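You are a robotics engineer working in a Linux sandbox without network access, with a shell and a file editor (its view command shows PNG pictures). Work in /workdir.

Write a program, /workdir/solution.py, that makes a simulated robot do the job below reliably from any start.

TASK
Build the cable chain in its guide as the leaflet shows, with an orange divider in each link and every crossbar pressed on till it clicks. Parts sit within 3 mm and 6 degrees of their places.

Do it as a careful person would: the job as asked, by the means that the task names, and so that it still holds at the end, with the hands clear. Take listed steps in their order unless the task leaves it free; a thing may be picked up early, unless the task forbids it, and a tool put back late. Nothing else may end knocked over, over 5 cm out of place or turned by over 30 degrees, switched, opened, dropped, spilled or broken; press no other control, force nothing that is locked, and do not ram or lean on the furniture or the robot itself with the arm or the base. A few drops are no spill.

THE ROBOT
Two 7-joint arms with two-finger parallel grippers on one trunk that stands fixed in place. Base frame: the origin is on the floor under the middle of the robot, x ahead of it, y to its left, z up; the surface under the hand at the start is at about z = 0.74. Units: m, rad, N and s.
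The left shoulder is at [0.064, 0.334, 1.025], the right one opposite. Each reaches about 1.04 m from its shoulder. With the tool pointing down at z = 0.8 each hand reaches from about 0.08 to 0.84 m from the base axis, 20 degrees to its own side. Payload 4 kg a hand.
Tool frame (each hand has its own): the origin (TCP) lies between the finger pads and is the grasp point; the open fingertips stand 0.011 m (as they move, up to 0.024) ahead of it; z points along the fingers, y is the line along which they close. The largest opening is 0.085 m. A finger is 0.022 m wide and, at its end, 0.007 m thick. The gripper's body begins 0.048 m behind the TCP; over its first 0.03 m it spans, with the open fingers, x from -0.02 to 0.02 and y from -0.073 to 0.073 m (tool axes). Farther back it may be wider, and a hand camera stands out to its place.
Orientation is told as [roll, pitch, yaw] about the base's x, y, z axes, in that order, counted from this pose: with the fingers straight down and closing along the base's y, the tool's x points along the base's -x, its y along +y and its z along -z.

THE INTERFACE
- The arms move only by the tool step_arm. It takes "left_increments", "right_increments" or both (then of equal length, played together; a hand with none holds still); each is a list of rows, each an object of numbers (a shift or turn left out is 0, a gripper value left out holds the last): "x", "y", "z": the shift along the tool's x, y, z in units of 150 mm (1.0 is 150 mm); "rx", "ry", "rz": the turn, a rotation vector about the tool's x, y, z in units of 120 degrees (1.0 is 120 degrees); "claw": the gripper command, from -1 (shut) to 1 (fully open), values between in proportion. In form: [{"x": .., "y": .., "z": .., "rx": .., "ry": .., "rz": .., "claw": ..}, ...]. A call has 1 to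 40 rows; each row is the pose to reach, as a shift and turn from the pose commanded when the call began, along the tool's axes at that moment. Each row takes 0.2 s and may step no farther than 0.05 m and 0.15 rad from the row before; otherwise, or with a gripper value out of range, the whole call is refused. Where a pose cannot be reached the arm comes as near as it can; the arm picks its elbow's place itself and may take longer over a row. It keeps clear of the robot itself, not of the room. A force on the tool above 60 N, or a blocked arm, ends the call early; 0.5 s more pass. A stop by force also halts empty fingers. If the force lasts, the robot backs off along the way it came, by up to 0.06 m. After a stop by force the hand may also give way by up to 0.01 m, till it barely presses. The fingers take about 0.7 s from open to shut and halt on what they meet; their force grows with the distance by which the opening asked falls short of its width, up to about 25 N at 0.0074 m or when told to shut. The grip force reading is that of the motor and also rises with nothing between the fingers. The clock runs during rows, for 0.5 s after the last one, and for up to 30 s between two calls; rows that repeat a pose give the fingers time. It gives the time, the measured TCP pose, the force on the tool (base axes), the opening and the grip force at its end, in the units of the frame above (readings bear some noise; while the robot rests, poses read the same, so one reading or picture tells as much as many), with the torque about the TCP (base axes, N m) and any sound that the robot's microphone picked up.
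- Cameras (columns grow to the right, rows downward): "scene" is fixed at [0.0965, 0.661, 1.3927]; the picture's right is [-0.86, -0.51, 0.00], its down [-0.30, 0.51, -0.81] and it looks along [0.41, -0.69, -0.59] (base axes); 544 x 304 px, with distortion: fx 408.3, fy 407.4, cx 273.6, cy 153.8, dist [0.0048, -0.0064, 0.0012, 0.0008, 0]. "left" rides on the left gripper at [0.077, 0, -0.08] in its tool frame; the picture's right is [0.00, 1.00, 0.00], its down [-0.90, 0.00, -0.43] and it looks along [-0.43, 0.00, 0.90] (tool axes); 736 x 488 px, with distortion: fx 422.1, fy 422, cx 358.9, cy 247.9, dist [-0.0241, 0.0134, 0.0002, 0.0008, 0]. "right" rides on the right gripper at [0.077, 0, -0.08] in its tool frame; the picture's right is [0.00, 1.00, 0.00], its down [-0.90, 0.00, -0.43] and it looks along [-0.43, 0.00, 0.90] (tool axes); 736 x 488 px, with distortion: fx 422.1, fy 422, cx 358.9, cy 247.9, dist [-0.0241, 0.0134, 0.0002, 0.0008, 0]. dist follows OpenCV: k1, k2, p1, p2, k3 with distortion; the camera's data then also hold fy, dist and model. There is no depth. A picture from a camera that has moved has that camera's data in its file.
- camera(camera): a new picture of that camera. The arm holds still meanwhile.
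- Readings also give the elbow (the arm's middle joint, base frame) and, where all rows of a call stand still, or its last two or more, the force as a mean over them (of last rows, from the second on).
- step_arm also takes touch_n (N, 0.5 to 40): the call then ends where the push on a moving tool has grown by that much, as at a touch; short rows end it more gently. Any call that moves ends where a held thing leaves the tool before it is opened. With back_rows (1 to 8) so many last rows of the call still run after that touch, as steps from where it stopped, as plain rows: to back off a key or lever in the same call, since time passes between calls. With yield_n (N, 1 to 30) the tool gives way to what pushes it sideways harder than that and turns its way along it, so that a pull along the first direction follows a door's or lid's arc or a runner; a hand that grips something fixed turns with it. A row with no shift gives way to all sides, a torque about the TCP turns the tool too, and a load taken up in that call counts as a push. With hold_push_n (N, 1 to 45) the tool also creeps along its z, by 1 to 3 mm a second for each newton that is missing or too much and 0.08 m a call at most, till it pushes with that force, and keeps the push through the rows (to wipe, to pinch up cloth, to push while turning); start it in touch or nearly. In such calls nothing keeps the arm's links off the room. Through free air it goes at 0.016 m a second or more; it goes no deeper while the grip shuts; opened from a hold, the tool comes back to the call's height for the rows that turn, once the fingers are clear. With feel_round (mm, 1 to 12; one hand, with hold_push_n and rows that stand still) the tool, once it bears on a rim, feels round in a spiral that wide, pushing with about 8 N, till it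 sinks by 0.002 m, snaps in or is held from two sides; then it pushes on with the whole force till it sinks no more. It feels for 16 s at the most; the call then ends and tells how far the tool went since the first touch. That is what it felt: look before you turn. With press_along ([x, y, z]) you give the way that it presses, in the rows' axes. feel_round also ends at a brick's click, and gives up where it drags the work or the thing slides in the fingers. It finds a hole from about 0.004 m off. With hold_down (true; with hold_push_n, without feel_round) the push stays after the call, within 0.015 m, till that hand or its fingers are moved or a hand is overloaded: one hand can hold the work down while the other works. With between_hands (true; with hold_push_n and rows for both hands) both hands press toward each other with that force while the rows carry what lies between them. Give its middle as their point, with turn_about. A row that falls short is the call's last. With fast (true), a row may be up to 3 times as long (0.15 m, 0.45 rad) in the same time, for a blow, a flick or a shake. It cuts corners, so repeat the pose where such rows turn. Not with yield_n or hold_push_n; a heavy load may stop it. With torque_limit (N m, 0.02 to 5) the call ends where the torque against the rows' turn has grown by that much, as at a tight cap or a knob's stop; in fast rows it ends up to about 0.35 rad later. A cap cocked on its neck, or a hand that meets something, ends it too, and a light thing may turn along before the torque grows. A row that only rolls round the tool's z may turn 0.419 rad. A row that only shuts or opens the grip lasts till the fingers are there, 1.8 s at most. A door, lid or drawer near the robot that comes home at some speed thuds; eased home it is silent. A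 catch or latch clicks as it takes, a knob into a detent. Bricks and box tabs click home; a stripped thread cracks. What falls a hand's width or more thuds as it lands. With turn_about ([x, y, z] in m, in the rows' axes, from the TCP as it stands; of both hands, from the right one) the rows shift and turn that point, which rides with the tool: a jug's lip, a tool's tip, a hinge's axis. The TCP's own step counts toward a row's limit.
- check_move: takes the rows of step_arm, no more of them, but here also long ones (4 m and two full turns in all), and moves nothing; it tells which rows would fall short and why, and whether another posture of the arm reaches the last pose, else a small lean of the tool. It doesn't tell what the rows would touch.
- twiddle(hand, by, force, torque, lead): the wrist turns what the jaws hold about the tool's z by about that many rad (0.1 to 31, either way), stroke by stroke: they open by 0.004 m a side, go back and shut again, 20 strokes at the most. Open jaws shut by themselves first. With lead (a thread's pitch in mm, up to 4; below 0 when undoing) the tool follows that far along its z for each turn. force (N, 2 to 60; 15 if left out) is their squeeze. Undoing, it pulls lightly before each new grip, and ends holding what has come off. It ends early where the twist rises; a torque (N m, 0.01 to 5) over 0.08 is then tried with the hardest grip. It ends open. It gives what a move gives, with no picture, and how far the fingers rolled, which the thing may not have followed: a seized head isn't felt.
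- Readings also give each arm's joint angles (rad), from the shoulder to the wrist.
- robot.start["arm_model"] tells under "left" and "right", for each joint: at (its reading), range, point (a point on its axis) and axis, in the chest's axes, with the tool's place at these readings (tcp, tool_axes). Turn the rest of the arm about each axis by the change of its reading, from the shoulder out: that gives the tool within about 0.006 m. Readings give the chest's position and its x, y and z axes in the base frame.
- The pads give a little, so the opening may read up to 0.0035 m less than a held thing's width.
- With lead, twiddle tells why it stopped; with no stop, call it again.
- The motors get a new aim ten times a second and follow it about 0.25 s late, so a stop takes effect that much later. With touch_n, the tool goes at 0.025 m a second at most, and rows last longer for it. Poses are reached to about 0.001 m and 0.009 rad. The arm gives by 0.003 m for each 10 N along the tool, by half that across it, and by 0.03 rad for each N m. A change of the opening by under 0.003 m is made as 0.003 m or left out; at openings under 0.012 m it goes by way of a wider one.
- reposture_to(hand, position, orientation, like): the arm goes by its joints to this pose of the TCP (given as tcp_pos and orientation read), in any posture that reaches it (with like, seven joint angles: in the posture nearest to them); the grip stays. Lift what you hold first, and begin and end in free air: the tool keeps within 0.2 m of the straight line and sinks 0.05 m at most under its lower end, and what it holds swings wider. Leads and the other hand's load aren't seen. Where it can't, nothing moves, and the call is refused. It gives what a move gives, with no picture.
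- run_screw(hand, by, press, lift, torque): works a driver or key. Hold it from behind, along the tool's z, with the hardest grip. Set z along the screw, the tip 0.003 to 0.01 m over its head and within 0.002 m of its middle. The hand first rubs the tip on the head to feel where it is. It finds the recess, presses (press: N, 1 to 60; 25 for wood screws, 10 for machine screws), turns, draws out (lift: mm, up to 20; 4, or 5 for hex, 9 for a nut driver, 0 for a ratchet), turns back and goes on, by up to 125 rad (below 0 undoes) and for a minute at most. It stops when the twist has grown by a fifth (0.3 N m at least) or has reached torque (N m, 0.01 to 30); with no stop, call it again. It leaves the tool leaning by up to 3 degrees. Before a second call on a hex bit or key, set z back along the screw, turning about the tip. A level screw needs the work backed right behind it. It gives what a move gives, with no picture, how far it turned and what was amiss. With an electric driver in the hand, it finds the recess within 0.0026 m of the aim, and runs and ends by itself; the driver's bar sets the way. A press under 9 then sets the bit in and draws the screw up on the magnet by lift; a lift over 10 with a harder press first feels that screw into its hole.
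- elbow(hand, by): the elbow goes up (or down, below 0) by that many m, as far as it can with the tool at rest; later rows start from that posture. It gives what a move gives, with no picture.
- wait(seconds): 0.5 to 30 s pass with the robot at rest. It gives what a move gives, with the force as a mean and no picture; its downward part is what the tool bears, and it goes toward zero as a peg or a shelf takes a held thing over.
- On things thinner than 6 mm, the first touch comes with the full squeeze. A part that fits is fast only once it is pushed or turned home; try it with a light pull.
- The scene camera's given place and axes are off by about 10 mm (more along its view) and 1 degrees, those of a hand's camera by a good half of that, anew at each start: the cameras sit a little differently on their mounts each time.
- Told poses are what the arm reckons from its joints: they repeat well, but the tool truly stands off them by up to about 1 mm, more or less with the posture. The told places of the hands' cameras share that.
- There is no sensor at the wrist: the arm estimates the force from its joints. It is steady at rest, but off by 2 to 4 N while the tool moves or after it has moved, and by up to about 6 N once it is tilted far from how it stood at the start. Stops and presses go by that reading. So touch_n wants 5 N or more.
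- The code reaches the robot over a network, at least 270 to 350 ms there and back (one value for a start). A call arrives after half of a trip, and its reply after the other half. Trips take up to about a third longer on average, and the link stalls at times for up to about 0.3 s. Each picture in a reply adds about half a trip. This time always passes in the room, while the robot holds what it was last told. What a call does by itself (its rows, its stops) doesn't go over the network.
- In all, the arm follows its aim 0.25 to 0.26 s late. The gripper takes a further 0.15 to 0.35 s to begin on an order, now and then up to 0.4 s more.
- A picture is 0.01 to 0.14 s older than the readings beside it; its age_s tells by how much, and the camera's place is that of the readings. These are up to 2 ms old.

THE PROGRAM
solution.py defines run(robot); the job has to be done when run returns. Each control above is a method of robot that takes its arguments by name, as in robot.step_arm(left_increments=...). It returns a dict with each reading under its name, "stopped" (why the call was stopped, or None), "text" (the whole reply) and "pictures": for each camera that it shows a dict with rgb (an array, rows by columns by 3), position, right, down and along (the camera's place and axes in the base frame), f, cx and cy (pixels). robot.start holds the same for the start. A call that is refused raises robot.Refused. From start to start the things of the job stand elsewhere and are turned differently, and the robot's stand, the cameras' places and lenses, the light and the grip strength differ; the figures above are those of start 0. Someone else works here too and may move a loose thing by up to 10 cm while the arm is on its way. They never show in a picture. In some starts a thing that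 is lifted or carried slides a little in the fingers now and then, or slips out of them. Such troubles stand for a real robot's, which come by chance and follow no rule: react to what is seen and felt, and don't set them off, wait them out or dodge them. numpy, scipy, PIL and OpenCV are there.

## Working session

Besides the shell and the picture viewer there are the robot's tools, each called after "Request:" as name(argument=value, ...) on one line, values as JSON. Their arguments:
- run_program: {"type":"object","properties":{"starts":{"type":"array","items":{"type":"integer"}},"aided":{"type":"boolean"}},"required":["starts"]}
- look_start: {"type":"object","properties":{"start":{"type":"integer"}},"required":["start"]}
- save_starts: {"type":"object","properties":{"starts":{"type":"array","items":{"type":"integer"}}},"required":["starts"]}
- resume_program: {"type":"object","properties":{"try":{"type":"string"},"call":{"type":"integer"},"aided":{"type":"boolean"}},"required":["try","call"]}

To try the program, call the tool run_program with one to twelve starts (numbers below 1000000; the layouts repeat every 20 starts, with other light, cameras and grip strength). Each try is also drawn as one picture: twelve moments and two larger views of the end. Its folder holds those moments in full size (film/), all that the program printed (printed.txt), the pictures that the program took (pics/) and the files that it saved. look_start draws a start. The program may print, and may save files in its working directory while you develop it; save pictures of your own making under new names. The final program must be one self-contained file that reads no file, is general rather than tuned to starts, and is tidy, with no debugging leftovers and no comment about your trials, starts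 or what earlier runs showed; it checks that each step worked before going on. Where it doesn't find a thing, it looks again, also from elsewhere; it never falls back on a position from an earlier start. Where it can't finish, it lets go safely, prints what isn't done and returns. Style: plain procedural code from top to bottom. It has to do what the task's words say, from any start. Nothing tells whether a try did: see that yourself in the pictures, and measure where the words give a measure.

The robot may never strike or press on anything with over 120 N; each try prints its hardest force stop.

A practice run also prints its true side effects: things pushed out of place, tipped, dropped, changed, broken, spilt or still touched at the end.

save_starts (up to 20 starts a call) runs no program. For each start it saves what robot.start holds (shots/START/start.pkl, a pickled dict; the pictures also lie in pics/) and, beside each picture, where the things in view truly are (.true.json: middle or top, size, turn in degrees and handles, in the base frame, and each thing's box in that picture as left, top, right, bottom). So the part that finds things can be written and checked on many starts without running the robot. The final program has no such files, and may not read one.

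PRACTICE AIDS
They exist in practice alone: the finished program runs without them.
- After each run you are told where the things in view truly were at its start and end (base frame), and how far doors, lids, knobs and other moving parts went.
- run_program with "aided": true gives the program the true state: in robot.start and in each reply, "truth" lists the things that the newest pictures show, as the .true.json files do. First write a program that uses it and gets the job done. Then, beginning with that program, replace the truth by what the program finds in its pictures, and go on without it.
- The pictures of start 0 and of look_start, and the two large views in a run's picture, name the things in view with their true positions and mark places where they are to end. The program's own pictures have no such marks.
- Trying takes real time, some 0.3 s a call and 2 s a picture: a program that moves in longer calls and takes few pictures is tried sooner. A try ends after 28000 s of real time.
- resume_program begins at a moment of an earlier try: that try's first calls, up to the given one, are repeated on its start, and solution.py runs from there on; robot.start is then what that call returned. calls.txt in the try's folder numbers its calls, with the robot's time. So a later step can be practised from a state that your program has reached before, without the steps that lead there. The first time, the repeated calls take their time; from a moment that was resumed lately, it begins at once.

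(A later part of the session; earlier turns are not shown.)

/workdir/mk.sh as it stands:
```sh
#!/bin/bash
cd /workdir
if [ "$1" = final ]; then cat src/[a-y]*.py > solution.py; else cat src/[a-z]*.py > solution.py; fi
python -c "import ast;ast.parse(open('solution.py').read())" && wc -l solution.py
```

```bash
cd /workdir; cat src/g_work.py src/z_debug.py lib.py
```

```text
# ---------------------------------------------------------------- looking round

# places high over the table to take pictures from: x, y, yaw and lean in degrees
LOOKOUTS = {"left": [(0.54, 0.28, 270, 0), (0.56, 0.08, 270, 0), (0.54, -0.02, 90, 0), (0.46, 0.02, 5, 0),
                     (0.60, 0.0, 0, 28), (0.54, 0.18, 70, 0)],
            "right": [(0.50, -0.30, 149, 0), (0.42, -0.30, 25, 0), (0.62, -0.30, 25, 0), (0.58, -0.26, 90, 0),
                      (0.60, -0.30, 270, 0)]}
NEEDED = {"link": 5, "end bracket": 1, "divider": 5, "crossbar": 5}


def go_to(cell, hand, goal, opening=None, held=None):
    """Takes a free route to the goal, rising first if there is none from here."""
    room = surroundings(cell, hand, but=cell["held"])
    width = reading(cell, hand, "opening") if opening is None else opening
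    for rise in (0, 0.02, 0.05, 0.1):
        start = raised(cell["aim"][hand], rise)
        rising, joints = swing(cell["aim"][hand], start), joints_of(cell, hand)
        for tool in rising:
            joints = None if joints is None else solve_joints(room["arm"], joints, tool)
        poses = None if joints is None else route(room, joints, start, goal, width, held)[0]
        if poses:
            return travel(cell, hand, rising + poses, opening)
    raise Trouble(f"the {hand} arm has no free way")


def take_picture(cell, hand):
    return cell["robot"].camera(camera=hand)["pictures"][hand]


def look(cell, hand):
    return make_view(take_picture(cell, hand), reading(cell, hand, "opening"), cell["mounts"][hand])


def look_round(cell, shift):
    """Pictures of the whole table from both hands; the first ones also tell where the cameras sit."""
    views = []
    for hand in HANDS:
        set_posture(cell, hand, HOME[hand], cell["postures"][hand][0])
        pictures = []
        for x, y, yaw, lean in LOOKOUTS[hand]:
            go_to(cell, hand, tool_at(x - shift, y, 1.08 - shift, *np.radians([yaw, lean])), WIDEST)
            pictures.append(take_picture(cell, hand))
        go_to(cell, hand, PARK[hand])
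        if hand not in cell["mounts"]:
            cell["mounts"][hand] = true_mount([make_view(picture, WIDEST, MOUNT) for picture in pictures])
        views += [make_view(picture, WIDEST, cell["mounts"][hand]) for picture in pictures]
    return views


def of_kind(things, kind):
    return [item for item in things if item["kind"] == kind]


def racked_dividers(views, rack, others):
    """The dividers that stand in the rack's slots."""
    locate(views, rack, rack["pose"] @ pose_grid((1, 0.012, 0.001)), ON_TABLE, others, 0.7)
    found = []
    for k in range(-2, 3):
        item = thing("divider", rack["pose"] @ frame((0, 0.042 * k, 0.008)))
        search([in_orange(view) for view in views], item, [(0, 0.012, 0.001)], 1, [rack])
        found += [item] * int(looks_right(views, item, [rack]))
    return found


def take_stock(cell, views):
    """Finds all that is not built in yet; gives the kinds of which some are missing."""
    maps = edge_maps(views)
    cell["edge"], cell["wall"] = table_bounds(views)
    known = [item for item in cell["things"] if item["built"]] or find(views, maps, "guide", 1, [], cell["edge"])
    if not known:
        return ["guide"]
    known[0]["built"] = True
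    known += find(views, maps, "leaflet", 1, known, known[0]["pose"][0, 3] + 0.1)
    for rack in find(views, maps, "rack", 1, known, cell["edge"]):
        known += [rack] + racked_dividers(views, rack, known)
    for kind in ("link", "end bracket", "crossbar"):
        if len(of_kind(known, kind)) < NEEDED[kind]:
            known += find(views, maps, kind, NEEDED[kind] - len(of_kind(known, kind)), known, cell["edge"])
    cell["things"] = known
    return [kind for kind, count in dict(NEEDED, leaflet=1, rack=1).items() if len(of_kind(known, kind)) < count]


def survey(cell):
    """Learns where everything is, looking again from other places while something is missing."""
    for shift in (0, 0.04, 0.08):
        missing = take_stock(cell, look_round(cell, shift))
        if not missing:
            return
        print("not all found:", ", ".join(missing))
    if "guide" in missing or "leaflet" in missing:
        raise Trouble("the guide or the leaflet is not to be seen")


# ---------------------------------------------------------------- picking

def spot(cell, view, part):
    """Corrects a part's pose from a close picture, a divider's by its rack's; tells whether it is there."""
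    item = of_kind(cell["things"], "rack")[0] if part["kind"] == "divider" else part
    others = [other for other in cell["things"] if other is not item]
    trial = thing(item["kind"], item["pose"])
    poses = item["pose"] @ pose_grid((0, 0.008, 0.001), (1, 0.008, 0.001), (5, 0.06, 0.03))
    if locate([view], trial, poses, ON_TABLE, others) < 0.3:
        return False
    correction = trial["pose"] @ inv(item["pose"])
    racked = [other for other in of_kind(others, "divider") if item["kind"] == "rack" and not other["built"]]
    for moved in [item] + racked:
        moved["pose"] = correction @ moved["pose"]
    return looks_right([view], part, cell["things"])


def grip(cell, hand, opening):
    send(cell, hand, [cell["aim"][hand]], opening)


def holds(cell, step):
    return abs(reading(cell, step["hand"], "opening") - step["grasp"]["width"]) < 0.003


def feel_to(cell, hand, goal, force, step=0.004):
    """Goes straight to the goal or till it touches; gives how far above the goal the tool stays."""
    send(cell, hand, between(cell["aim"][hand], goal, step, 0.05)[:40], touch_n=force)
    return measured(cell, hand)[2, 3] - goal[2, 3]


def pick(cell, step):
    """Goes to the part, looks at it closely, grips and lifts it."""
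    hand, part, grasp = step["hand"], step["part"], step["grasp"]
    set_posture(cell, hand, HOME[hand], step["posture"])
    travel(cell, hand, step["approach"], grasp["opening"])
    if not spot(cell, look(cell, hand), part):
        raise Trouble(f"the {part['kind']} is no longer where it was")
    tool = part["pose"] @ grasp["pose"]
    travel(cell, hand, swing(cell["aim"][hand], hover_over(tool)))
    if feel_to(cell, hand, tool, 8) > 0.002:
        raise Trouble(f"the fingers met something on the way down to the {part['kind']}")
    grip(cell, hand, 0)
    if not holds(cell, step):
        raise Trouble(f"the {part['kind']} is not in the fingers")
    cell["held"] = part
    travel(cell, hand, between(tool, raised(tool, 0.012), 0.006, 1)
           + between(raised(tool, 0.012), at_height(tool, step["lifted"][2, 3]), 0.02, 1))


def in_hand(cell, step, view):
    """The held part as the picture shows it; it may have slid or turned between the pads."""
    kind = step["part"]["kind"]
    held = thing("divider ends" if kind == "divider" else kind, view["tool"] @ inv(step["grasp"]["pose"]))
    views = [view] + [in_orange(view)] * (kind == "divider")
    pads = view["tool"] @ frame((0, 0, tip_ahead(step["grasp"]["width"]) - 0.008))
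    poses = pads @ pose_grid((0, 0.008, 0.001), (2, 0.008, 0.001), (4, 0.28, 0.035)) @ inv(pads) @ held["pose"]
    slack = [0.002, 0.001, 0.0005, 0.004, 0.015, 0.004]
    if not holds(cell, step) or locate(views, held, poses, slack, axes=pads) < 0.2:
        raise Trouble(f"the {kind} has slipped")
    return held


# ---------------------------------------------------------------- building in

# kind: how far short of its seat it may stay when let go, the opening to let go with,
# and the offsets (along, across; in mm) to try in turn
ACROSS = [(0, a) for a in (0, -0.5, 0.5, 0, -1, 1, -0.3, 0.3, -0.7, 0.7, -1.4, 1.4)]
ROUND = [(0, 0), (1.3, 0), (-1.3, 0), (0, 0.9), (0, -0.9), (2.6, 0), (-2.6, 0), *product((1.5, -1.5), (0.9, -0.9))]
SEATING = {"link": (0.0025, 0.068, ACROSS), "end bracket": (0.0025, 0.068, ACROSS),
           "divider": (0.0025, 0.014, ROUND), "crossbar": (0.006, 0.068, ACROSS[:3])}


def seat_seen(cell, view, kind, number, held):
    """Where a part belongs as this picture shows it, told by the pins that it goes on or between."""
    guide = cell["things"][0]
    joint = {"link": number - 1, "end bracket": 5}.get(kind, number)
    taker = cell["links"][joint - 1] if joint else guide
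    others = [held] + [item for item in cell["things"] if item["built"] and item is not taker]
    seen = thing(taker["kind"], taker["pose"])
    poses = seen["pose"] @ pose_grid((0, 0.005, 0.0007), (1, 0.004, 0.0007))
    if locate([view], seen, poses, [0.003, 0.003, 0.002, 0.002, 0.002, 0.01], others, 1.5) < 0.25:
        raise Trouble("the chain is not to be seen")
    pins = place(guide["pose"], np.array([0.056 * joint, 0, 0.03]))
    return frame(place(seen["pose"] @ inv(taker["pose"]), pins) - pins) @ slot_pose(guide["pose"], kind, number)


def install(cell, step, number):
    """Lines the held part up over its seat, lowers it in and lets go."""
    hand, part, kind = step["hand"], step["part"], step["part"]["kind"]
    view = look(cell, hand)
    held = in_hand(cell, step, view)
    turned = inv(slot_pose(cell["things"][0]["pose"], kind, number)) @ step["goal"]
    seat = seat_seen(cell, view, kind, number, held)
    allowed, opening, offsets = SEATING[kind]
    for along, across in offsets:
        tool = seat @ frame((along / 1000, across / 1000, 0)) @ turned @ inv(held["pose"]) @ view["tool"]
        height = min(cell["aim"][hand][2, 3] + 0.006, view["tool"][2, 3])
        clear = at_height(cell["aim"][hand], height)
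        travel(cell, hand, [clear] + swing(clear, at_height(tool, height)))
        if feel_to(cell, hand, raised(tool, -0.002), 8) - 0.002 < allowed:
            break
    else:
        raise Trouble(f"the {kind} does not go in")
    let_go(cell, hand, opening, view["tool"][2, 3])
    part.update(pose=step["goal"], built=True)
    cell["links"] += [part] * (kind == "link")
    return seat


def let_go(cell, hand, opening, height):
    grip(cell, hand, opening)
    cell["held"] = None
    tool = cell["aim"][hand]
    travel(cell, hand, between(tool, raised(tool, 0.012), 0.006, 1)
           + between(raised(tool, 0.012), at_height(tool, max(height, tool[2, 3] + 0.02)), 0.02, 1))


def set_down(cell, step):
    hand = step["hand"]
    view = look(cell, hand)
    tool = step["goal"] @ inv(in_hand(cell, step, view)["pose"]) @ view["tool"]
    travel(cell, hand, swing(cell["aim"][hand], at_height(tool, view["tool"][2, 3])))
    if feel_to(cell, hand, raised(tool, -0.002), 8) > 0.005:
        raise Trouble("something is in the way on the table")
    let_go(cell, hand, step["grasp"]["opening"], view["tool"][2, 3])
    step["part"]["pose"] = step["goal"]


def press_home(cell, hand, seat):
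    """Presses on the middle of a crossbar with the shut fingertips till it clicks."""
    grip(cell, hand, 0)
    above = cell["aim"][hand]
    down = -above[2, :3]
    tip = np.array([np.clip(down[0] / 0.1, -1, 1) * 0.0065, 0, tip_ahead(0) - 0.0045]) + 0.0045 * down
    tool = frame(place(seat, np.array([0, 0, 0.014])) - place(above, tip)) @ above
    travel(cell, hand, swing(above, raised(tool, 0.012)))
    clicked = False
    for force in (22, 30, 38):
        feel_to(cell, hand, raised(tool, -0.03), force, 0.002)
        clicked = "snap" in str(cell["reply"].get("heard"))
        travel(cell, hand, between(cell["aim"][hand], raised(tool, 0.012), 0.015, 1))
        if clicked:
            break
    travel(cell, hand, swing(cell["aim"][hand], above))
    return clicked


def back_out(cell, step):
    """Puts a part that is still held back where it came from, and takes the hand out of the way."""
    hand, part, grasp = step["hand"], step["part"], step["grasp"]
    if cell["held"] and holds(cell, step):
        travel(cell, hand, swing(cell["aim"][hand], at_height(cell["aim"][hand], step["lifted"][2, 3])))
        go_to(cell, hand, step["lifted"], held=(part["shape"], inv(grasp["pose"])))
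        feel_to(cell, hand, raised(part["pose"] @ grasp["pose"], -0.002), 8)
    let_go(cell, hand, grasp["opening"], step["lifted"][2, 3])
    go_to(cell, hand, PARK[hand])


def build_in(cell, kind, number):
    """Puts one part in its place, setting it down first if it has to be taken anew."""
    goal = slot_pose(cell["things"][0]["pose"], kind, number)
    goals = [goal] + [goal @ flat(0, 0, 0, np.pi)] * (kind in ("divider", "crossbar"))
    for _ in range(8):
        parts = sorted((item for item in of_kind(cell["things"], kind) if not item["built"]),
                       key=lambda item: -item["pose"][1, 3])
        step = plan_step(cell, parts, goals)
        if step is None:
            raise Trouble(f"no {kind} can be reached")
        hand = step["hand"]
        try:
            pick(cell, step)
            travel(cell, hand, step["carry"])
            if step["building"]:
                seat = install(cell, step, number)
                if kind == "crossbar" and not press_home(cell, hand, seat):
                    print("no click")
            else:
                set_down(cell, step)
            go_to(cell, hand, PARK[hand])
        except Trouble as trouble:
            print(f"{kind} {number}: {trouble}")
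            back_out(cell, step)
            survey(cell)
        if step["part"]["built"]:
            return
    raise Trouble(f"{kind} {number} could not be built in")


def run(robot):
    cell = new_cell(robot.start)
    cell.update(robot=robot, held=None, links=[], aim={hand: measured(cell, hand) for hand in HANDS})
    for hand, y in (("right", -0.3), ("left", 0.22)):
        start = cell["aim"][hand]
        travel(cell, hand, swing(start, frame((0.5, y, 1.1) - start[:3, 3]) @ start))
        set_posture(cell, hand, HOME[hand], cell["postures"][hand][0])
        go_to(cell, hand, PARK[hand])
    survey(cell)
    for kind, count in NEEDED.items():
        for number in range(1, count + 1):
            build_in(cell, kind, number)


# ================= development logging
import pickle, time, traceback
np.set_printoptions(precision=2, suppress=True, linewidth=200)
DBG = {"n": 0, "log": [], "truth": None}
_names = {'chain link': 'link', 'end bracket': 'end bracket', 'crossbar': 'crossbar', 'divider': 'divider', 'divider rest': 'rack'}
DBG["lines"] = []
def print(*a):
    DBG["lines"].append(" ".join(map(str, a)) + "\n")
def six(A, B):
    D = inv(A) @ B
    return np.r_[D[:3, 3] * 1000, np.degrees(turn_of(D))]
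def _now(cell): return cell["reply"]["time_s"]
def take_picture(cell, hand):
    r = cell["robot"].camera(camera=hand)
    DBG["n"] += 1; DBG["truth"] = r.get("truth")
    p = r["pictures"][hand]
    DBG["last"] = dict(pic=p, hand=hand, opening=reading(cell, hand, "opening"), mount=cell["mounts"].get(hand), truth=r.get("truth"), n=DBG["n"], t=_now(cell),
        things=[(t["kind"], t["pose"].copy(), t["built"]) for t in cell["things"]], notes=[])
    DBG["log"].append(DBG["last"])
    return p
def _wrap(name, after):
    f = globals()[name]
    def g(*a, **k):
        r = f(*a, **k); after(r, *a, **k); return r
    globals()[name] = g
def _plan(r, cell, *a):
    if r:
        g = r["grasp"]["pose"]
        print(f'== t{_now(cell):.0f} {r["part"]["kind"]} at {r["part"]["pose"][:2, 3]} {r["hand"]} lean {np.degrees(np.arcsin(r["part"]["pose"][2, :3] @ g[:3, 0])):.0f} building {r["building"]}')
_wrap("plan_step", _plan)
_spot = spot
def spot(cell, view, item, *a):
    P = item["pose"].copy(); r = _spot(cell, view, item, *a)
    print(f'  #{DBG["n"]} spot', r, six(P, item["pose"])[[0, 1, 5]], round(support([view], item, cell["things"]), 2))
    DBG["last"]["notes"].append(("spot", item["kind"], item["pose"].copy()))
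    return r
_spot0 = spot
def _hand(r, cell, step, view):
    print(f'  #{DBG["n"]} held', six(view["tool"] @ inv(step["grasp"]["pose"]), r["pose"]), round(support([view], r), 2), reading(cell, step["hand"], "opening"))
    DBG["last"]["notes"].append(("held", r["kind"], r["pose"].copy(), step["grasp"]["pose"]))
_wrap("in_hand", _hand)
def _seat(r, cell, view, kind, number, others):
    print('   seat', six(slot_pose(cell["things"][0]["pose"], kind, number), r))
    DBG["last"]["notes"].append(("seat", kind, r.copy(), number))
_wrap("seat_seen", _seat)
def _feel(r, cell, hand, goal, force, *a):
    print(f'   feel {force} short {r*1000:.1f} off', (measured(cell, hand) - goal)[:2, 3] * 1000, 'F', reading(cell, hand, "contact_force"), "stop" if cell["reply"]["stopped"] else "", cell["reply"].get("heard") or "")
_wrap("feel_to", _feel)
_wrap("take_stock", lambda r, cell, views: print("stock", r, [(t["kind"][:2], *t["pose"][:2, 3].round(2).tolist()) for t in cell["things"] if not t["built"] and t["kind"] != "divider"], "wall", cell["wall"]))
DROP = {}
DBG["rng"] = np.random.default_rng(int(time.time()))
_travel = travel
def travel(cell, hand, poses, opening=None):
    step = DBG.get("step")
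    if step and poses is step["carry"] and DBG["rng"].random() < DROP.get(step["part"]["kind"], 0) * (0.3 if DBG.get("dropped") else 1):
        k = int(DBG["rng"].integers(0, len(poses)))
        DBG["dropped"] = True
        if k > 8: _travel(cell, hand, poses[:k - 8])
        part = poses[max(0, k - 8):k + 2]
        begin, rows = cell["aim"][hand], []
        for i, T in enumerate(part):
            local = inv(begin) @ T
            rows.append(dict(zip(("x", "y", "z", "rx", "ry", "rz"), np.r_[local[:3, 3] / 0.15, turn_of(local) / np.radians(120)].tolist())))
            if i >= len(part) - 4: rows[-1]["claw"] = 2 * (step["grasp"]["width"] + 0.02) / WIDEST - 1
        cell["reply"] = cell["robot"].step_arm(**{f"{hand}_increments": rows}); cell["aim"][hand] = part[-1]
        raise Trouble(f"TEST DROP at row {k}/{len(poses)} {part[-1][:2, 3]}")
    return _travel(cell, hand, poses, opening)
_wrap("plan_step", lambda r, *a: DBG.update(step=r))
_wrap("install", lambda r, *a: DBG.update(dropped=False))
_run = run
def run(robot):
    try:
        _run(robot)
    except Exception:
        print(traceback.format_exc()[-400:])
    import builtins
    open("full.txt", "w").write("".join(DBG["lines"]))
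    builtins.print("".join(l for l in DBG["lines"] if not l.startswith((" ", "==", "stock")))[-700:])
    for d in DBG["log"]:
        d["pic"] = dict(d["pic"], rgb=np.asarray(d["pic"]["rgb"], np.uint8))
    pickle.dump(DBG["log"], open("log.pkl", "wb"))
import glob,pickle,time,json,sys
exec(''.join(open(f).read() for f in sorted(glob.glob('/workdir/src/[a-y]*.py'))))
from PIL import Image
np.set_printoptions(precision=3,suppress=True,linewidth=200)
STARTS=[1,17,20,22,23,25,27,30,34,35,36,39]
def survey_data(s):
    return pickle.load(open(glob.glob(f'/workdir/runs/00[89]_start{s}/survey.pkl')[0],'rb'))
def survey_views(s):
    import os
    D=survey_data(s); f=f'/workdir/v/mount{s}.pkl'
    if not os.path.exists(f): pickle.dump({h:true_mount([make_view(v['pic'],0.085,MOUNT) for v in D if v['hand']==h]) for h in HANDS},open(f,'wb'))
    m=pickle.load(open(f,'rb'))
    return [make_view(v['pic'],0.085,m[v['hand']]) for v in D]
def truth_of(s):
    T={}
    L=[t for c in ('scene','left','right') for t in json.load(open(f'/workdir/shots/{s%20}/pics/000_{c}.true.json'))['things']]
    try: L+=[t for v in survey_data(s) for t in v['truth']]
    except Exception: pass
    N={'chain link':'link','end bracket':'end bracket','crossbar':'crossbar','divider rest':'rack','divider':'divider','chain leaflet':'leaflet'}
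    for t in L:
        if t['name'] in N: T[(N[t['name']],tuple(np.round(t['centre'][:2],2)))]=t
    out=[]
    for k,t in T.items():
        P=flat(t['centre'][0],t['centre'][1],0.748 if k[0]=='divider' else 0.74,np.radians(t['yaw']))
        if k[0]=='leaflet': P=P@frame((0,-0.0965,0))
        if not any(o['kind']==k[0] and apart(o['pose'],P)[0]<0.005 for o in out): out.append(thing(k[0],P))
    return out
def draw(view,items,crop=None,sc=1,others=None,col=(255,255,0),size=None):
    im=(255*np.clip(view['colour']*[0.35,0.5,0.38],0,1)**0.8).astype(np.uint8)
    pts=[project(view,it['pose'],*outline(view,it,items if others is None else others))[0] for it in items]
    if crop is None: crop=(0,0,im.shape[1],im.shape[0])
    if isinstance(crop,int):
        A=np.vstack(pts); crop=(max(0,int(A[:,0].min())-crop),max(0,int(A[:,1].min())-crop),int(A[:,0].max())+crop,int(A[:,1].max())+crop)
    im=im[crop[1]:crop[3],crop[0]:crop[2]]
    if size: sc=size/max(im.shape[:2])
    im=cv2.resize(im,None,fx=sc,fy=sc,interpolation=cv2.INTER_CUBIC)
    for uv in pts:
        for u,v in (uv-crop[:2]+0.5)*sc-0.5: cv2.circle(im,(int(round(u*16)),int(round(v*16))),12,col,-1,cv2.LINE_AA,4)
    return im[::-1,::-1]
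def sheet(ims,cols,out='/workdir/v/a.png'):
    w=max(i.shape[1] for i in ims);h=max(i.shape[0] for i in ims)
    W=np.zeros((h*((len(ims)+cols-1)//cols),w*cols,3),np.uint8)
    for k,i in enumerate(ims): W[(k//cols)*h:(k//cols)*h+i.shape[0],(k%cols)*w:(k%cols)*w+i.shape[1]]=i if i.ndim==3 else i[...,None]
    Image.fromarray(W).save(out)
def load_log(run):
    return {d['n']:d for d in pickle.load(open(glob.glob(f'/workdir/runs/{run:03d}_*/log.pkl')[0],'rb'))}
def view_of(d,L=None):
    m=d['mount']
    if m is None: m=next(e['mount'] for e in L.values() if e['hand']==d['hand'] and e['mount'] is not None)
    return make_view(d['pic'],d['opening'],m)
def things_of(d):
    return [dict(thing(k,P),built=b) for k,P,b in d['things']]
def show(d,crop=None,sc=1,L=None,size=None,world=False):
    v=view_of(d,L); its=[thing(n[1],n[2]) for n in d['notes'] if n[0]!='seat']
    if world: its+=things_of(d)
    return draw(v,its,crop,sc,size=size)
```

```bash
cd /workdir; grep -n "^DROP" src/z_debug.py; ./mk.sh
```

```text
52:DROP = {}
1302 solution.py
```

Request:
run_program(starts=[1000,1002,1004,1007,1009,1010,1011,1013])

```text
start 1000: the program ran to its end; ended at 744 s after 295 calls; force stops 0; side effects: none; picture: runs/015_start1000/film.png
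truly, at the start (base frame, m): chain link middle [0.363, 0.195, 0.757], turned 132.0 degrees; divider middle [0.351, -0.282, 0.763], turned -88.0 degrees; chain link middle [0.363, 0.075, 0.757], turned 166.0 degrees; divider middle [0.393, -0.281, 0.763], turned -88.0 degrees; chain link middle [0.375, -0.011, 0.757], turned 175.0 degrees; divider middle [0.435, -0.28, 0.763], turned -88.0 degrees; chain link middle [0.336, -0.104, 0.757], turned 18.0 degrees; divider middle [0.477, -0.279, 0.763], turned -88.0 degrees; chain link middle [0.374, -0.2, 0.757], turned -179.0 degrees; divider middle [0.519, -0.278, 0.763], turned -88.0 degrees; end bracket middle [0.591, 0.291, 0.757], turned 142.0 degrees; crossbar middle [0.273, -0.245, 0.747], turned 1.0 degrees; crossbar middle [0.468, -0.383, 0.747], turned -87.0 degrees; crossbar middle [0.619, -0.298, 0.747], turned 36.0 degrees; crossbar middle [0.352, -0.397, 0.747], turned -161.0 degrees; crossbar middle [0.586, -0.371, 0.747], turned -111.0 degrees
truly, at the end (base frame, m): chain link middle [0.503, 0.112, 0.761], turned -90.0 degrees; divider middle [0.504, -0.141, 0.763], turned -90.0 degrees; chain link middle [0.504, 0.056, 0.761], turned -90.0 degrees; divider middle [0.504, -0.085, 0.763], turned -90.0 degrees; chain link middle [0.504, 0.0, 0.761], turned -90.0 degrees; divider middle [0.504, -0.028, 0.763], turned -90.0 degrees; chain link middle [0.504, -0.056, 0.761], turned -90.0 degrees; divider middle [0.504, 0.028, 0.763], turned -90.0 degrees; chain link middle [0.504, -0.112, 0.761], turned -90.0 degrees; divider middle [0.503, 0.084, 0.763], turned -89.0 degrees; end bracket middle [0.504, -0.163, 0.761], turned -90.0 degrees; crossbar middle [0.504, 0.084, 0.776], turned -90.0 degrees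; crossbar middle [0.504, -0.084, 0.776], turned -90.0 degrees; crossbar middle [0.504, 0.028, 0.776], turned 90.0 degrees; crossbar middle [0.504, -0.14, 0.776], turned 90.0 degrees; crossbar middle [0.504, -0.028, 0.776], turned -90.0 degrees
truly, parts that move: brown mailer right inner wall turns from 90 (shut) to 0 (open) degrees: 0 at the start, 0 to 0 on the way, 0 at the end; brown mailer right outer wall turns from 90 (shut) to 0 (open) degrees: -0 at the start, -0 to -0 on the way, -0 at the end; brown mailer right front ear turns from 90 (shut) to 0 (open) degrees: -0 at the start, -0 to -0 on the way, -0 at the end; brown mailer right lid wing turns from 90 (shut) to 0 (open) degrees: 0 at the start, 0 to 0 on the way, 0 at the end

start 1002: the program ran to its end; ended at 914 s after 370 calls; force stops 0; side effects: none; picture: runs/015_start1002/film.png
truly, at the start (base frame, m): chain link middle [0.408, 0.205, 0.757], turned -69.0 degrees; divider middle [0.503, -0.316, 0.763], turned -77.0 degrees; chain link middle [0.431, 0.088, 0.757], turned -3.0 degrees; divider middle [0.544, -0.307, 0.763], turned -77.0 degrees; chain link middle [0.436, -0.006, 0.757], turned -176.0 degrees; divider middle [0.585, -0.297, 0.763], turned -77.0 degrees; chain link middle [0.472, -0.095, 0.757], turned 168.0 degrees; divider middle [0.626, -0.287, 0.763], turned -77.0 degrees; chain link middle [0.409, -0.231, 0.757], turned 160.0 degrees; divider middle [0.667, -0.278, 0.763], turned -77.0 degrees; end bracket middle [0.516, 0.18, 0.757], turned 96.0 degrees; crossbar middle [0.399, -0.396, 0.747], turned -137.0 degrees; crossbar middle [0.619, -0.397, 0.747], turned 50.0 degrees; crossbar middle [0.661, -0.201, 0.748], turned -123.0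 degrees; crossbar middle [0.771, -0.398, 0.747], turned 103.0 degrees; crossbar middle [0.467, -0.416, 0.747], turned -14.0 degrees
truly, at the end (base frame, m): chain link middle [0.603, 0.112, 0.761], turned -90.0 degrees; divider middle [0.604, -0.139, 0.763], turned -90.0 degrees; chain link middle [0.604, 0.056, 0.761], turned -90.0 degrees; divider middle [0.604, -0.083, 0.763], turned -90.0 degrees; chain link middle [0.604, 0.0, 0.761], turned -90.0 degrees; divider middle [0.604, -0.027, 0.763], turned -90.0 degrees; chain link middle [0.604, -0.056, 0.761], turned -90.0 degrees; divider middle [0.604, 0.028, 0.763], turned -90.0 degrees; chain link middle [0.604, -0.112, 0.761], turned -90.0 degrees; divider middle [0.604, 0.084, 0.763], turned -90.0 degrees; end bracket middle [0.604, -0.162, 0.761], turned -90.0 degrees; crossbar middle [0.604, 0.084, 0.776], turned 90.0 degrees; crossbar middle [0.604, 0.028, 0.776], turned 90.0 degrees; crossbar middle [0.657, -0.209, 0.748], turned -146.0 degrees; crossbar middle [0.604, -0.028, 0.776], turned 90.0 degrees; crossbar middle [0.604, -0.084, 0.776], turned 90.0 degrees
truly, parts that move: brown mailer right inner wall turns from 90 (shut) to 0 (open) degrees: 0 at the start, 0 to 0 on the way, 0 at the end; brown mailer right wall top turns from 90 (shut) to 0 (open) degrees: 0 at the start, 0 to 0 on the way, 0 at the end
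link 5: the link is no longer where it was
crossbar 4: the crossbar is no longer where it was
Traceback (most recent call last):
  File "solution.py", line 1294, in run
    _run(robot)
    ~~~~^^^^^^^
  File "solution.py", line 1219, in run
    build_in(cell, kind, number)
    ~~~~~~~~^^^^^^^^^^^^^^^^^^^^
  File "solution.py", line 1187, in build_in
    raise Trouble(f"no {kind} can be reached")
<run_path>.Trouble: no crossbar can be reached

start 1004: the program ran to its end; ended at 717 s after 298 calls; force stops 0; side effects: none; picture: runs/015_start1004/film.png
truly, at the start (base frame, m): chain link middle [0.488, 0.13, 0.757], turned 122.0 degrees; divider middle [0.503, -0.323, 0.763], turned -95.0 degrees; chain link middle [0.512, -0.157, 0.757], turned -78.0 degrees; divider middle [0.544, -0.326, 0.763], turned -95.0 degrees; chain link middle [0.549, -0.033, 0.757], turned -3.0 degrees; divider middle [0.586, -0.33, 0.763], turned -95.0 degrees; chain link middle [0.429, -0.146, 0.757], turned -92.0 degrees; divider middle [0.628, -0.333, 0.763], turned -95.0 degrees; chain link middle [0.496, -0.256, 0.757], turned -178.0 degrees; divider middle [0.67, -0.337, 0.763], turned -95.0 degrees; end bracket middle [0.689, 0.199, 0.757], turned -4.0 degrees; crossbar middle [0.427, -0.353, 0.747], turned 23.0 degrees; crossbar middle [0.581, -0.209, 0.747], turned -168.0 degrees; crossbar middle [0.532, -0.477, 0.747], turned -157.0 degrees; crossbar middle [0.823, -0.471, 0.747], turned -63.0 degrees; crossbar middle [0.651, -0.425, 0.747], turned 129.0 degrees
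truly, at the end (base frame, m): chain link middle [0.653, 0.062, 0.761], turned -90.0 degrees; divider middle [0.654, 0.034, 0.763], turned -90.0 degrees; chain link middle [0.654, -0.105, 0.761], turned -90.0 degrees; divider middle [0.654, -0.022, 0.763], turned -90.0 degrees; chain link middle [0.654, 0.007, 0.761], turned -90.0 degrees; divider middle [0.654, -0.077, 0.763], turned -90.0 degrees; chain link middle [0.654, -0.049, 0.761], turned -90.0 degrees; divider middle [0.654, -0.134, 0.763], turned -90.0 degrees; chain link middle [0.654, -0.161, 0.761], turned -90.0 degrees; divider middle [0.653, -0.189, 0.763], turned -90.0 degrees; end bracket middle [0.654, -0.211, 0.761], turned -90.0 degrees; crossbar middle [0.654, -0.021, 0.776], turned 90.0 degrees; crossbar middle [0.653, 0.034, 0.776], turned -90.0 degrees; crossbar middle [0.654, -0.133, 0.776], turned -90.0 degrees; crossbar middle [0.823, -0.471, 0.747], turned -63.0 degrees; crossbar middle [0.654, -0.077, 0.776], turned 90.0 degrees
Traceback (most recent call last):
  File "solution.py", line 1294, in run
    _run(robot)
    ~~~~^^^^^^^
  File "solution.py", line 1219, in run
    build_in(cell, kind, number)
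    ~~~~~~~~^^^^^^^^^^^^^^^^^^^^
  File "solution.py", line 1187, in build_in
    raise Trouble(f"no {kind} can be reached")
<run_path>.Trouble: no crossbar can be reached

start 1007: the program ran to its end; ended at 814 s after 333 calls; force stops 0; side effects: none; picture: runs/015_start1007/film.png
truly, at the start (base frame, m): chain link middle [0.584, 0.16, 0.757], turned 103.0 degrees; divider middle [0.435, -0.374, 0.763], turned -92.0 degrees; chain link middle [0.45, -0.043, 0.757], turned 136.0 degrees; divider middle [0.477, -0.376, 0.763], turned -92.0 degrees; chain link middle [0.464, 0.076, 0.757], turned -153.0 degrees; divider middle [0.519, -0.377, 0.763], turned -92.0 degrees; chain link middle [0.467, -0.178, 0.757], turned -30.0 degrees; divider middle [0.561, -0.379, 0.763], turned -92.0 degrees; chain link middle [0.471, -0.276, 0.757], turned -179.0 degrees; divider middle [0.602, -0.38, 0.763], turned -92.0 degrees; end bracket middle [0.702, 0.14, 0.757], turned -75.0 degrees; crossbar middle [0.438, -0.501, 0.747], turned -142.0 degrees; crossbar middle [0.721, -0.314, 0.747], turned 33.0 degrees; crossbar middle [0.531, -0.461, 0.747], turned 145.0 degrees; crossbar middle [0.585, -0.109, 0.747], turned -175.0 degrees; crossbar middle [0.654, -0.454, 0.747], turned -104.0 degrees
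truly, at the end (base frame, m): chain link middle [0.654, -0.1, 0.761], turned -90.0 degrees; divider middle [0.654, -0.072, 0.763], turned -90.0 degrees; chain link middle [0.654, -0.044, 0.761], turned -90.0 degrees; divider middle [0.654, -0.128, 0.763], turned -90.0 degrees; chain link middle [0.654, -0.156, 0.761], turned -90.0 degrees; divider middle [0.654, -0.184, 0.763], turned -90.0 degrees; chain link middle [0.654, -0.212, 0.761], turned -90.0 degrees; divider middle [0.654, -0.24, 0.763], turned -90.0 degrees; end bracket middle [0.654, -0.262, 0.761], turned -90.0 degrees; crossbar middle [0.654, -0.072, 0.776], turned 89.0 degrees; crossbar middle [0.654, -0.128, 0.776], turned -91.0 degrees; divider rest middle [0.518, -0.377, 0.748], turned -92.0 degrees
truly, parts that move: brown mailer right front ear turns from 90 (shut) to 0 (open) degrees: -0 at the start, -0 to -0 on the way, -0 at the end; brown mailer right inner wall turns from 90 (shut) to 0 (open) degrees: 0 at the start, 0 to 0 on the way, 0 at the end
link 3: the link is not in the fingers

start 1009: the program ran to its end; ended at 804 s after 316 calls; force stops 0; side effects: none; picture: runs/015_start1009/film.png
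truly, at the start (base frame, m): chain link middle [0.45, 0.241, 0.757], turned -37.0 degrees; divider middle [0.463, -0.274, 0.763], turned -88.0 degrees; chain link middle [0.484, 0.08, 0.757], turned 148.0 degrees; divider middle [0.505, -0.273, 0.763], turned -88.0 degrees; chain link middle [0.463, -0.015, 0.757], turned 178.0 degrees; divider middle [0.547, -0.271, 0.763], turned -88.0 degrees; chain link middle [0.397, -0.102, 0.757], turned 170.0 degrees; divider middle [0.589, -0.269, 0.763], turned -88.0 degrees; chain link middle [0.465, -0.202, 0.757], turned 178.0 degrees; divider middle [0.631, -0.268, 0.763], turned -88.0 degrees; end bracket middle [0.702, 0.325, 0.757], turned 167.0 degrees; crossbar middle [0.375, -0.197, 0.747], turned 23.0 degrees; crossbar middle [0.824, -0.412, 0.747], turned 48.0 degrees; crossbar middle [0.486, -0.407, 0.747], turned -62.0 degrees; crossbar middle [0.696, -0.25, 0.747], turned 6.0 degrees; crossbar middle [0.388, -0.35, 0.747], turned -17.0 degrees
truly, at the end (base frame, m): chain link middle [0.603, 0.113, 0.761], turned -90.0 degrees; divider middle [0.604, -0.139, 0.763], turned -90.0 degrees; chain link middle [0.604, 0.057, 0.761], turned -90.0 degrees; divider middle [0.604, -0.082, 0.763], turned -90.0 degrees; chain link middle [0.604, 0.001, 0.761], turned -90.0 degrees; chain link middle [0.604, -0.055, 0.761], turned -90.0 degrees; chain link middle [0.604, -0.111, 0.761], turned -90.0 degrees; end bracket middle [0.604, -0.161, 0.761], turned -90.0 degrees; crossbar middle [0.603, 0.085, 0.776], turned 90.0 degrees; crossbar middle [0.604, -0.139, 0.776], turned 90.0 degrees; crossbar middle [0.604, -0.083, 0.776], turned -89.0 degrees; crossbar middle [0.604, 0.029, 0.776], turned 90.0 degrees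; crossbar middle [0.604, -0.027, 0.776], turned -90.0 degrees; oak sample middle [0.458, 0.44, 0.748], turned -4.0 degrees; divider rest middle [0.546, -0.271, 0.748], turned -88.0 degrees; walnut sample middle [0.598, 0.44, 0.748], turned 3.0 degrees

start 1010: the program ran to its end; ended at 709 s after 293 calls; force stops 0; side effects: none; picture: runs/015_start1010/film.png
truly, at the start (base frame, m): chain link middle [0.568, 0.207, 0.757], turned 142.0 degrees; divider middle [0.413, -0.341, 0.763], turned -96.0 degrees; chain link middle [0.423, 0.0, 0.757], turned -96.0 degrees; divider middle [0.455, -0.345, 0.763], turned -96.0 degrees; chain link middle [0.334, -0.102, 0.757], turned 100.0 degrees; divider middle [0.497, -0.35, 0.763], turned -96.0 degrees; chain link middle [0.438, -0.116, 0.757], turned 139.0 degrees; divider middle [0.538, -0.354, 0.763], turned -96.0 degrees; chain link middle [0.393, -0.483, 0.757], turned 87.0 degrees; divider middle [0.58, -0.359, 0.763], turned -96.0 degrees; end bracket middle [0.379, 0.217, 0.757], turned -88.0 degrees; crossbar middle [0.696, -0.41, 0.747], turned 84.0 degrees; crossbar middle [0.535, -0.432, 0.747], turned -125.0 degrees; crossbar middle [0.413, -0.248, 0.747], turned 8.0 degrees; crossbar middle [0.619, -0.449, 0.747], turned -64.0 degrees; divider rest middle [0.497, -0.35, 0.748], turned -96.0 degrees
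truly, at the end (base frame, m): chain link middle [0.553, 0.063, 0.761], turned -90.0 degrees; divider middle [0.552, 0.034, 0.763], turned -90.0 degrees; chain link middle [0.553, 0.007, 0.761], turned -90.0 degrees; divider middle [0.553, -0.021, 0.763], turned -90.0 degrees; chain link middle [0.553, -0.049, 0.761], turned -90.0 degrees; divider middle [0.553, -0.076, 0.763], turned -90.0 degrees; chain link middle [0.553, -0.105, 0.761], turned -90.0 degrees; divider middle [0.553, -0.132, 0.763], turned -90.0 degrees; chain link middle [0.553, -0.16, 0.761], turned -90.0 degrees; divider middle [0.553, -0.188, 0.763], turned -90.0 degrees; end bracket middle [0.552, -0.21, 0.761], turned -90.0 degrees; crossbar middle [0.553, -0.021, 0.776], turned -90.0 degrees; crossbar middle [0.553, -0.077, 0.776], turned 90.0 degrees; crossbar middle [0.553, -0.133, 0.776], turned -90.0 degrees; crossbar middle [0.553, 0.035, 0.776], turned 90.0 degrees; crossbar middle [0.553, -0.188, 0.776], turned -90.0 degrees
truly, parts that move: brown mailer right inner wall turns from 90 (shut) to 0 (open) degrees: 0 at the start, 0 to 0 on the way, 0 at the end

start 1011: the program ran to its end; ended at 793 s after 320 calls; force stops 0; side effects: none; picture: runs/015_start1011/film.png
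truly, at the start (base frame, m): chain link middle [0.446, 0.136, 0.757], turned 143.0 degrees; divider middle [0.413, -0.333, 0.763], turned -82.0 degrees; chain link middle [0.528, 0.272, 0.757], turned 33.0 degrees; divider middle [0.454, -0.327, 0.763], turned -82.0 degrees; chain link middle [0.452, -0.079, 0.757], turned -73.0 degrees; divider middle [0.496, -0.322, 0.763], turned -82.0 degrees; chain link middle [0.401, -0.19, 0.757], turned 4.0 degrees; divider middle [0.538, -0.316, 0.763], turned -82.0 degrees; chain link middle [0.45, 0.028, 0.757], turned 180.0 degrees; divider middle [0.579, -0.31, 0.763], turned -82.0 degrees; end bracket middle [0.399, 0.268, 0.757], turned -116.0 degrees; crossbar middle [0.38, -0.469, 0.747], turned 157.0 degrees; crossbar middle [0.331, -0.416, 0.747], turned -174.0 degrees; crossbar middle [0.395, -0.256, 0.747], turned 89.0 degrees; crossbar middle [0.673, -0.24, 0.747], turned 26.0 degrees; crossbar middle [0.486, -0.465, 0.747], turned -62.0 degrees
truly, at the end (base frame, m): chain link middle [0.553, 0.006, 0.761], turned -90.0 degrees; divider middle [0.553, -0.19, 0.763], turned -90.0 degrees; chain link middle [0.553, 0.062, 0.761], turned -90.0 degrees; divider middle [0.552, -0.133, 0.763], turned -90.0 degrees; chain link middle [0.553, -0.106, 0.761], turned -90.0 degrees; divider middle [0.552, -0.077, 0.763], turned -90.0 degrees; chain link middle [0.553, -0.162, 0.761], turned -90.0 degrees; divider middle [0.553, -0.022, 0.763], turned -90.0 degrees; chain link middle [0.553, -0.05, 0.761], turned -90.0 degrees; divider middle [0.553, 0.035, 0.763], turned -91.0 degrees; end bracket middle [0.552, -0.212, 0.761], turned -90.0 degrees; crossbar middle [0.552, -0.19, 0.776], turned -90.0 degrees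; crossbar middle [0.552, -0.078, 0.776], turned -90.0 degrees; crossbar middle [0.553, -0.022, 0.776], turned 90.0 degrees; crossbar middle [0.553, 0.034, 0.776], turned 90.0 degrees; crossbar middle [0.553, -0.134, 0.776], turned 90.0 degrees
truly, parts that move: brown mailer right inner wall turns from 90 (shut) to 0 (open) degrees: 0 at the start, 0 to 0 on the way, 0 at the end; brown mailer right wall top turns from 90 (shut) to 0 (open) degrees: 0 at the start, 0 to 0 on the way, 0 at the end

start 1013: the program ran to its end; ended at 1012 s after 418 calls; force stops 0; side effects: none; picture: runs/015_start1013/film.png
truly, at the start (base frame, m): chain link middle [0.408, 0.174, 0.757], turned 173.0 degrees; divider middle [0.499, -0.289, 0.763], turned -86.0 degrees; chain link middle [0.522, 0.108, 0.757], turned 54.0 degrees; divider middle [0.54, -0.286, 0.763], turned -86.0 degrees; chain link middle [0.416, -0.011, 0.757], turned -150.0 degrees; divider middle [0.582, -0.283, 0.763], turned -86.0 degrees; chain link middle [0.427, -0.117, 0.757], turned -17.0 degrees; divider middle [0.624, -0.281, 0.763], turned -86.0 degrees; chain link middle [0.403, -0.21, 0.757], turned -178.0 degrees; divider middle [0.666, -0.278, 0.763], turned -86.0 degrees; end bracket middle [0.477, 0.281, 0.757], turned -26.0 degrees; crossbar middle [0.585, -0.43, 0.747], turned 27.0 degrees; crossbar middle [0.782, -0.368, 0.747], turned 154.0 degrees; crossbar middle [0.694, -0.379, 0.747], turned -13.0 degrees; crossbar middle [0.511, -0.408, 0.747], turned -176.0 degrees; crossbar middle [0.71, -0.143, 0.747], turned -10.0 degrees
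truly, at the end (base frame, m): chain link middle [0.603, 0.113, 0.761], turned -90.0 degrees; divider middle [0.508, -0.141, 0.755], turned -90.0 degrees; chain link middle [0.603, 0.057, 0.761], turned -90.0 degrees; divider middle [0.603, -0.083, 0.763], turned -90.0 degrees; chain link middle [0.603, 0.001, 0.761], turned -90.0 degrees; divider middle [0.604, -0.027, 0.763], turned -90.0 degrees; chain link middle [0.603, -0.055, 0.761], turned -90.0 degrees; divider middle [0.603, 0.029, 0.763], turned -90.0 degrees; chain link middle [0.603, -0.111, 0.761], turned -90.0 degrees; divider middle [0.604, 0.085, 0.763], turned -90.0 degrees; end bracket middle [0.602, -0.161, 0.761], turned -90.0 degrees; crossbar middle [0.782, -0.368, 0.747], turned 154.0 degrees; crossbar middle [0.694, -0.379, 0.747], turned -13.0 degrees; crossbar middle [0.511, -0.408, 0.747], turned -176.0 degrees; crossbar middle [0.71, -0.143, 0.747], turned -10.0 degrees; oak sample middle [0.458, 0.44, 0.748], turned -4.0 degrees
truly, parts that move: brown mailer right outer wall turns from 90 (shut) to 0 (open) degrees: -0 at the start, -0 to -0 on the way, -0 at the end
link 1: the link does not go in
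link 1: the link does not go in
divider 5: the right arm was stopped: stopped in row 7 (right hand): the held thing left the tool; the commanded pose is now the measured one
not all found: divider
not all found: divider
not all found: divider
Traceback (most recent call last):
  File "solution.py", line 1294, in run
    _run(robot)
    ~~~~^^^^^^^
  File "solution.py", line 1219, in run
    build_in(cell, kind, number)
    ~~~~~~~~^^^^^^^^^^^^^^^^^^^^
  File "solution.py", line 1187, in build_in
    raise Trouble(f"no {kind} can be reached")
<run_path>.Trouble: no divider can be reached
```

```bash
cd /workdir; for s in 1002 1004; do echo "--- $s"; grep -v "^   \|held" runs/015_start$s/full.txt | cut -c1-260 | tail -14; done; echo; grep -n -B12 -A3 "not in the fingers" runs/015_start1007/full.txt | cut -c1-200; echo; head -45 runs/015_start1013/full.txt | cut -c1-200
```

```text
--- 1002
== t738 crossbar at [ 0.66 -0.2 ] right lean 0 building False
  #52 spot False [0. 0. 0.] 0.07
crossbar 4: the crossbar is no longer where it was
stock [] [('le', 0.72, -0.03), ('ra', 0.59, -0.3), ('cr', 0.47, -0.42), ('cr', 0.66, -0.21)] wall -0.48500000000000354
== t820 crossbar at [ 0.47 -0.42] right lean -7 building False
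  #64 spot True [-0.02  0.42  0.06] 0.86
== t872 crossbar at [ 0.49 -0.14] right lean 0 building True
  #66 spot True [-0.08 -0.08  0.09] 0.79
Traceback (most recent call last):
  File "solution.py", line 1294, in run
  File "solution.py", line 1219, in run
  File "solution.py", line 1187, in build_in
<run_path>.Trouble: no crossbar can be reached

--- 1004
== t539 crossbar at [ 0.43 -0.35] right lean 7 building True
  #36 spot True [ 0.08  0.6  -0.1 ] 0.81
== t593 crossbar at [ 0.65 -0.43] right lean -0 building True
  #38 spot True [ 0.2  -0.78  0.16] 0.76
== t638 crossbar at [ 0.53 -0.48] right lean -21 building False
  #40 spot True [0.37 0.58 0.4 ] 0.87
== t675 crossbar at [ 0.5  -0.16] right lean 0 building True
  #42 spot True [0.02 2.64 0.02] 0.75
Traceback (most recent call last):
  File "solution.py", line 1294, in run
  File "solution.py", line 1219, in run
  File "solution.py", line 1187, in build_in
<run_path>.Trouble: no crossbar can be reached


5-  #13 held [ 0.82  0.03  0.83 -0.03  0.1   0.19] 0.62 0.0581
6-   seat [ 0.01  0.48  1.87  0.    0.   -0.  ]
7-   feel 8 short 1.2 off [0.01 0.42] F [0.1, -0.3, 3.5]  
8-== t142 link at [0.46 0.08] right lean 0 building True
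9-  #14 spot True [ 0.11 -0.32  0.02] 0.63
10-   feel 8 short 0.3 off [-0.18 -0.22] F [-0.2, -1.3, 1.1]  
11-  #15 held [-0.57 -0.05 -0.68  0.05  0.19 -0.12] 0.6 0.0581
12-   seat [-0.38 -0.19 -1.56  0.    0.   -0.  ]
13-   feel 8 short 2.2 off [0.21 0.08] F [-0.9, -0.2, 3.2]  
14-== t177 link at [ 0.45 -0.04] right lean 0 building True
15-  #16 spot True [ 0.08 -0.32  0.03] 0.68
16-   feel 8 short -0.5 off [-0.28 -0.52] F [-0.8, -0.2, 1.3]  
17:link 3: the link is not in the fingers
18-stock [] [('le', 0.8, -0.17), ('ra', 0.52, -0.38), ('li', 0.47, -0.18), ('li', 0.52, -0.01), ('li', 0.47, -0.28), ('en', 0.7, 0.14), ('cr', 0.53, -0.46), ('cr', 0.65, -0.45), ('cr', 0.44, -0.5), ('
19-== t258 link at [ 0.52 -0.01] right lean 0 building True
20-  #28 spot True [ 0.02 -0.36  0.08] 0.67

stock [] [('le', 0.75, 0.05), ('ra', 0.58, -0.28), ('li', 0.41, 0.17), ('li', 0.43, -0.12), ('li', 0.4, -0.21), ('li', 0.42, -0.01), ('li', 0.52, 0.11), ('en', 0.48, 0.28), ('cr', 0.58, -0.43), ('cr',
== t83 link at [0.41 0.17] left lean -0 building True
  #12 spot True [-0.86 -0.5   0.14] 0.62
   feel 8 short 0.1 off [0.08 0.28] F [-1.8, -0.9, 0.1]  
  #13 held [-0.49  0.1  -0.67  0.13  2.66 -0.02] 0.62 0.058
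   seat [0.23 0.09 1.34 0.   0.   0.  ]
   feel 8 short 11.7 off [ 0.36 -0.17] F [0.2, 0.5, 2.1] stop 
   feel 8 short 11.9 off [ 0.46 -0.27] F [-0.1, 1.2, 0.4] stop 
   feel 8 short 12.0 off [-0.04 -0.27] F [0.4, 0.3, 0.9] stop 
   feel 8 short 11.8 off [ 0.36 -0.07] F [0.9, 1.0, 0.4] stop 
   feel 8 short 11.7 off [0.76 0.03] F [2.2, 0.6, 2.0] stop 
   feel 8 short 11.7 off [-0.34 -0.47] F [-0.6, -0.8, 2.7] stop 
   feel 8 short 11.7 off [ 0.76 -0.27] F [-1.5, 0.0, 3.3] stop 
   feel 8 short 11.6 off [ 0.26 -0.27] F [-0.7, -0.4, 0.3] stop 
   feel 8 short 11.8 off [ 0.36 -0.07] F [-0.1, -1.0, 0.8] stop 
   feel 8 short 11.8 off [-0.34 -0.27] F [-1.7, 0.7, 1.0] stop 
   feel 8 short 11.8 off [0.96 0.13] F [0.1, 1.5, 0.7] stop 
   feel 8 short 11.4 off [-0.74 -0.07] F [-0.8, 0.3, 0.6] stop 
link 1: the link does not go in
   feel 8 short 4.7 off [-0.12  0.08] F [0.0, -0.5, 0.3] stop 
stock [] [('le', 0.75, 0.05), ('ra', 0.58, -0.28), ('li', 0.41, 0.17), ('li', 0.43, -0.12), ('li', 0.4, -0.21), ('li', 0.42, -0.01), ('li', 0.52, 0.11), ('en', 0.48, 0.28), ('cr', 0.58, -0.43), ('cr',
== t244 link at [0.41 0.17] left lean -0 building True
  #25 spot True [-0.87 -0.21  0.09] 0.64
   feel 8 short -0.2 off [ 0.25 -0.24] F [-0.2, 0.7, 1.5]  
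  #26 held [ 0.64  0.07  0.47  0.11 -0.03 -0.06] 0.61 0.058
   seat [0.2  0.04 1.06 0.   0.   0.  ]
   feel 8 short 12.5 off [ 0.3 -0.2] F [1.2, -0.4, 0.8] stop 
   feel 8 short 12.5 off [ 0.5 -0.3] F [0.2, -0.2, 1.0] stop 
   feel 8 short 12.5 off [ 0.2 -0.3] F [1.0, -1.1, 0.7] stop 
   feel 8 short 12.7 off [ 0.5 -0.3] F [1.3, -0.6, 2.2] stop 
   feel 8 short 12.5 off [ 0.9 -0.2] F [2.6, 0.4, 1.4] stop 
   feel 8 short 12.4 off [-0.7 -0.5] F [-0.1, 0.7, 0.1] stop 
   feel 8 short 12.4 off [ 0.5 -0.3] F [0.0, -1.1, 1.8] stop 
   feel 8 short 12.3 off [ 0.3 -0.2] F [-0.1, -0.1, 1.6] stop 
   feel 8 short 12.4 off [ 0.6 -0.4] F [0.1, -0.7, 2.3] stop 
   feel 8 short 12.3 off [-0.1 -0.3] F [-0.5, -0.1, 2.5] stop 
   feel 8 short 12.7 off [ 1.2 -0.1] F [2.3, -2.0, 1.3] stop 
   feel 8 short 12.2 off [-0.6 -0.4] F [-2.6, -2.2, 1.3] stop 
link 1: the link does not go in
   feel 8 short 1.8 off [-0.15 -0.14] F [-0.9, 1.6, 1.4] stop 
stock [] [('le', 0.75, 0.05), ('ra', 0.58, -0.28), ('li', 0.41, 0.18), ('li', 0.43, -0.12), ('li', 0.4, -0.21), ('li', 0.42, -0.01), ('li', 0.52, 0.11), ('en', 0.48, 0.28), ('cr', 0.58, -0.43), ('cr',
== t400 link at [0.41 0.18] left lean -0 building True
  #38 spot True [-0.69 -0.15  0.15] 0.62
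   feel 8 short -0.1 off [0.18 0.  ] F [0.3, 0.0, 0.6]  
  #39 held [ 0.31  0.1   0.47  0.12 -0.19  0.06] 0.6 0.058
```

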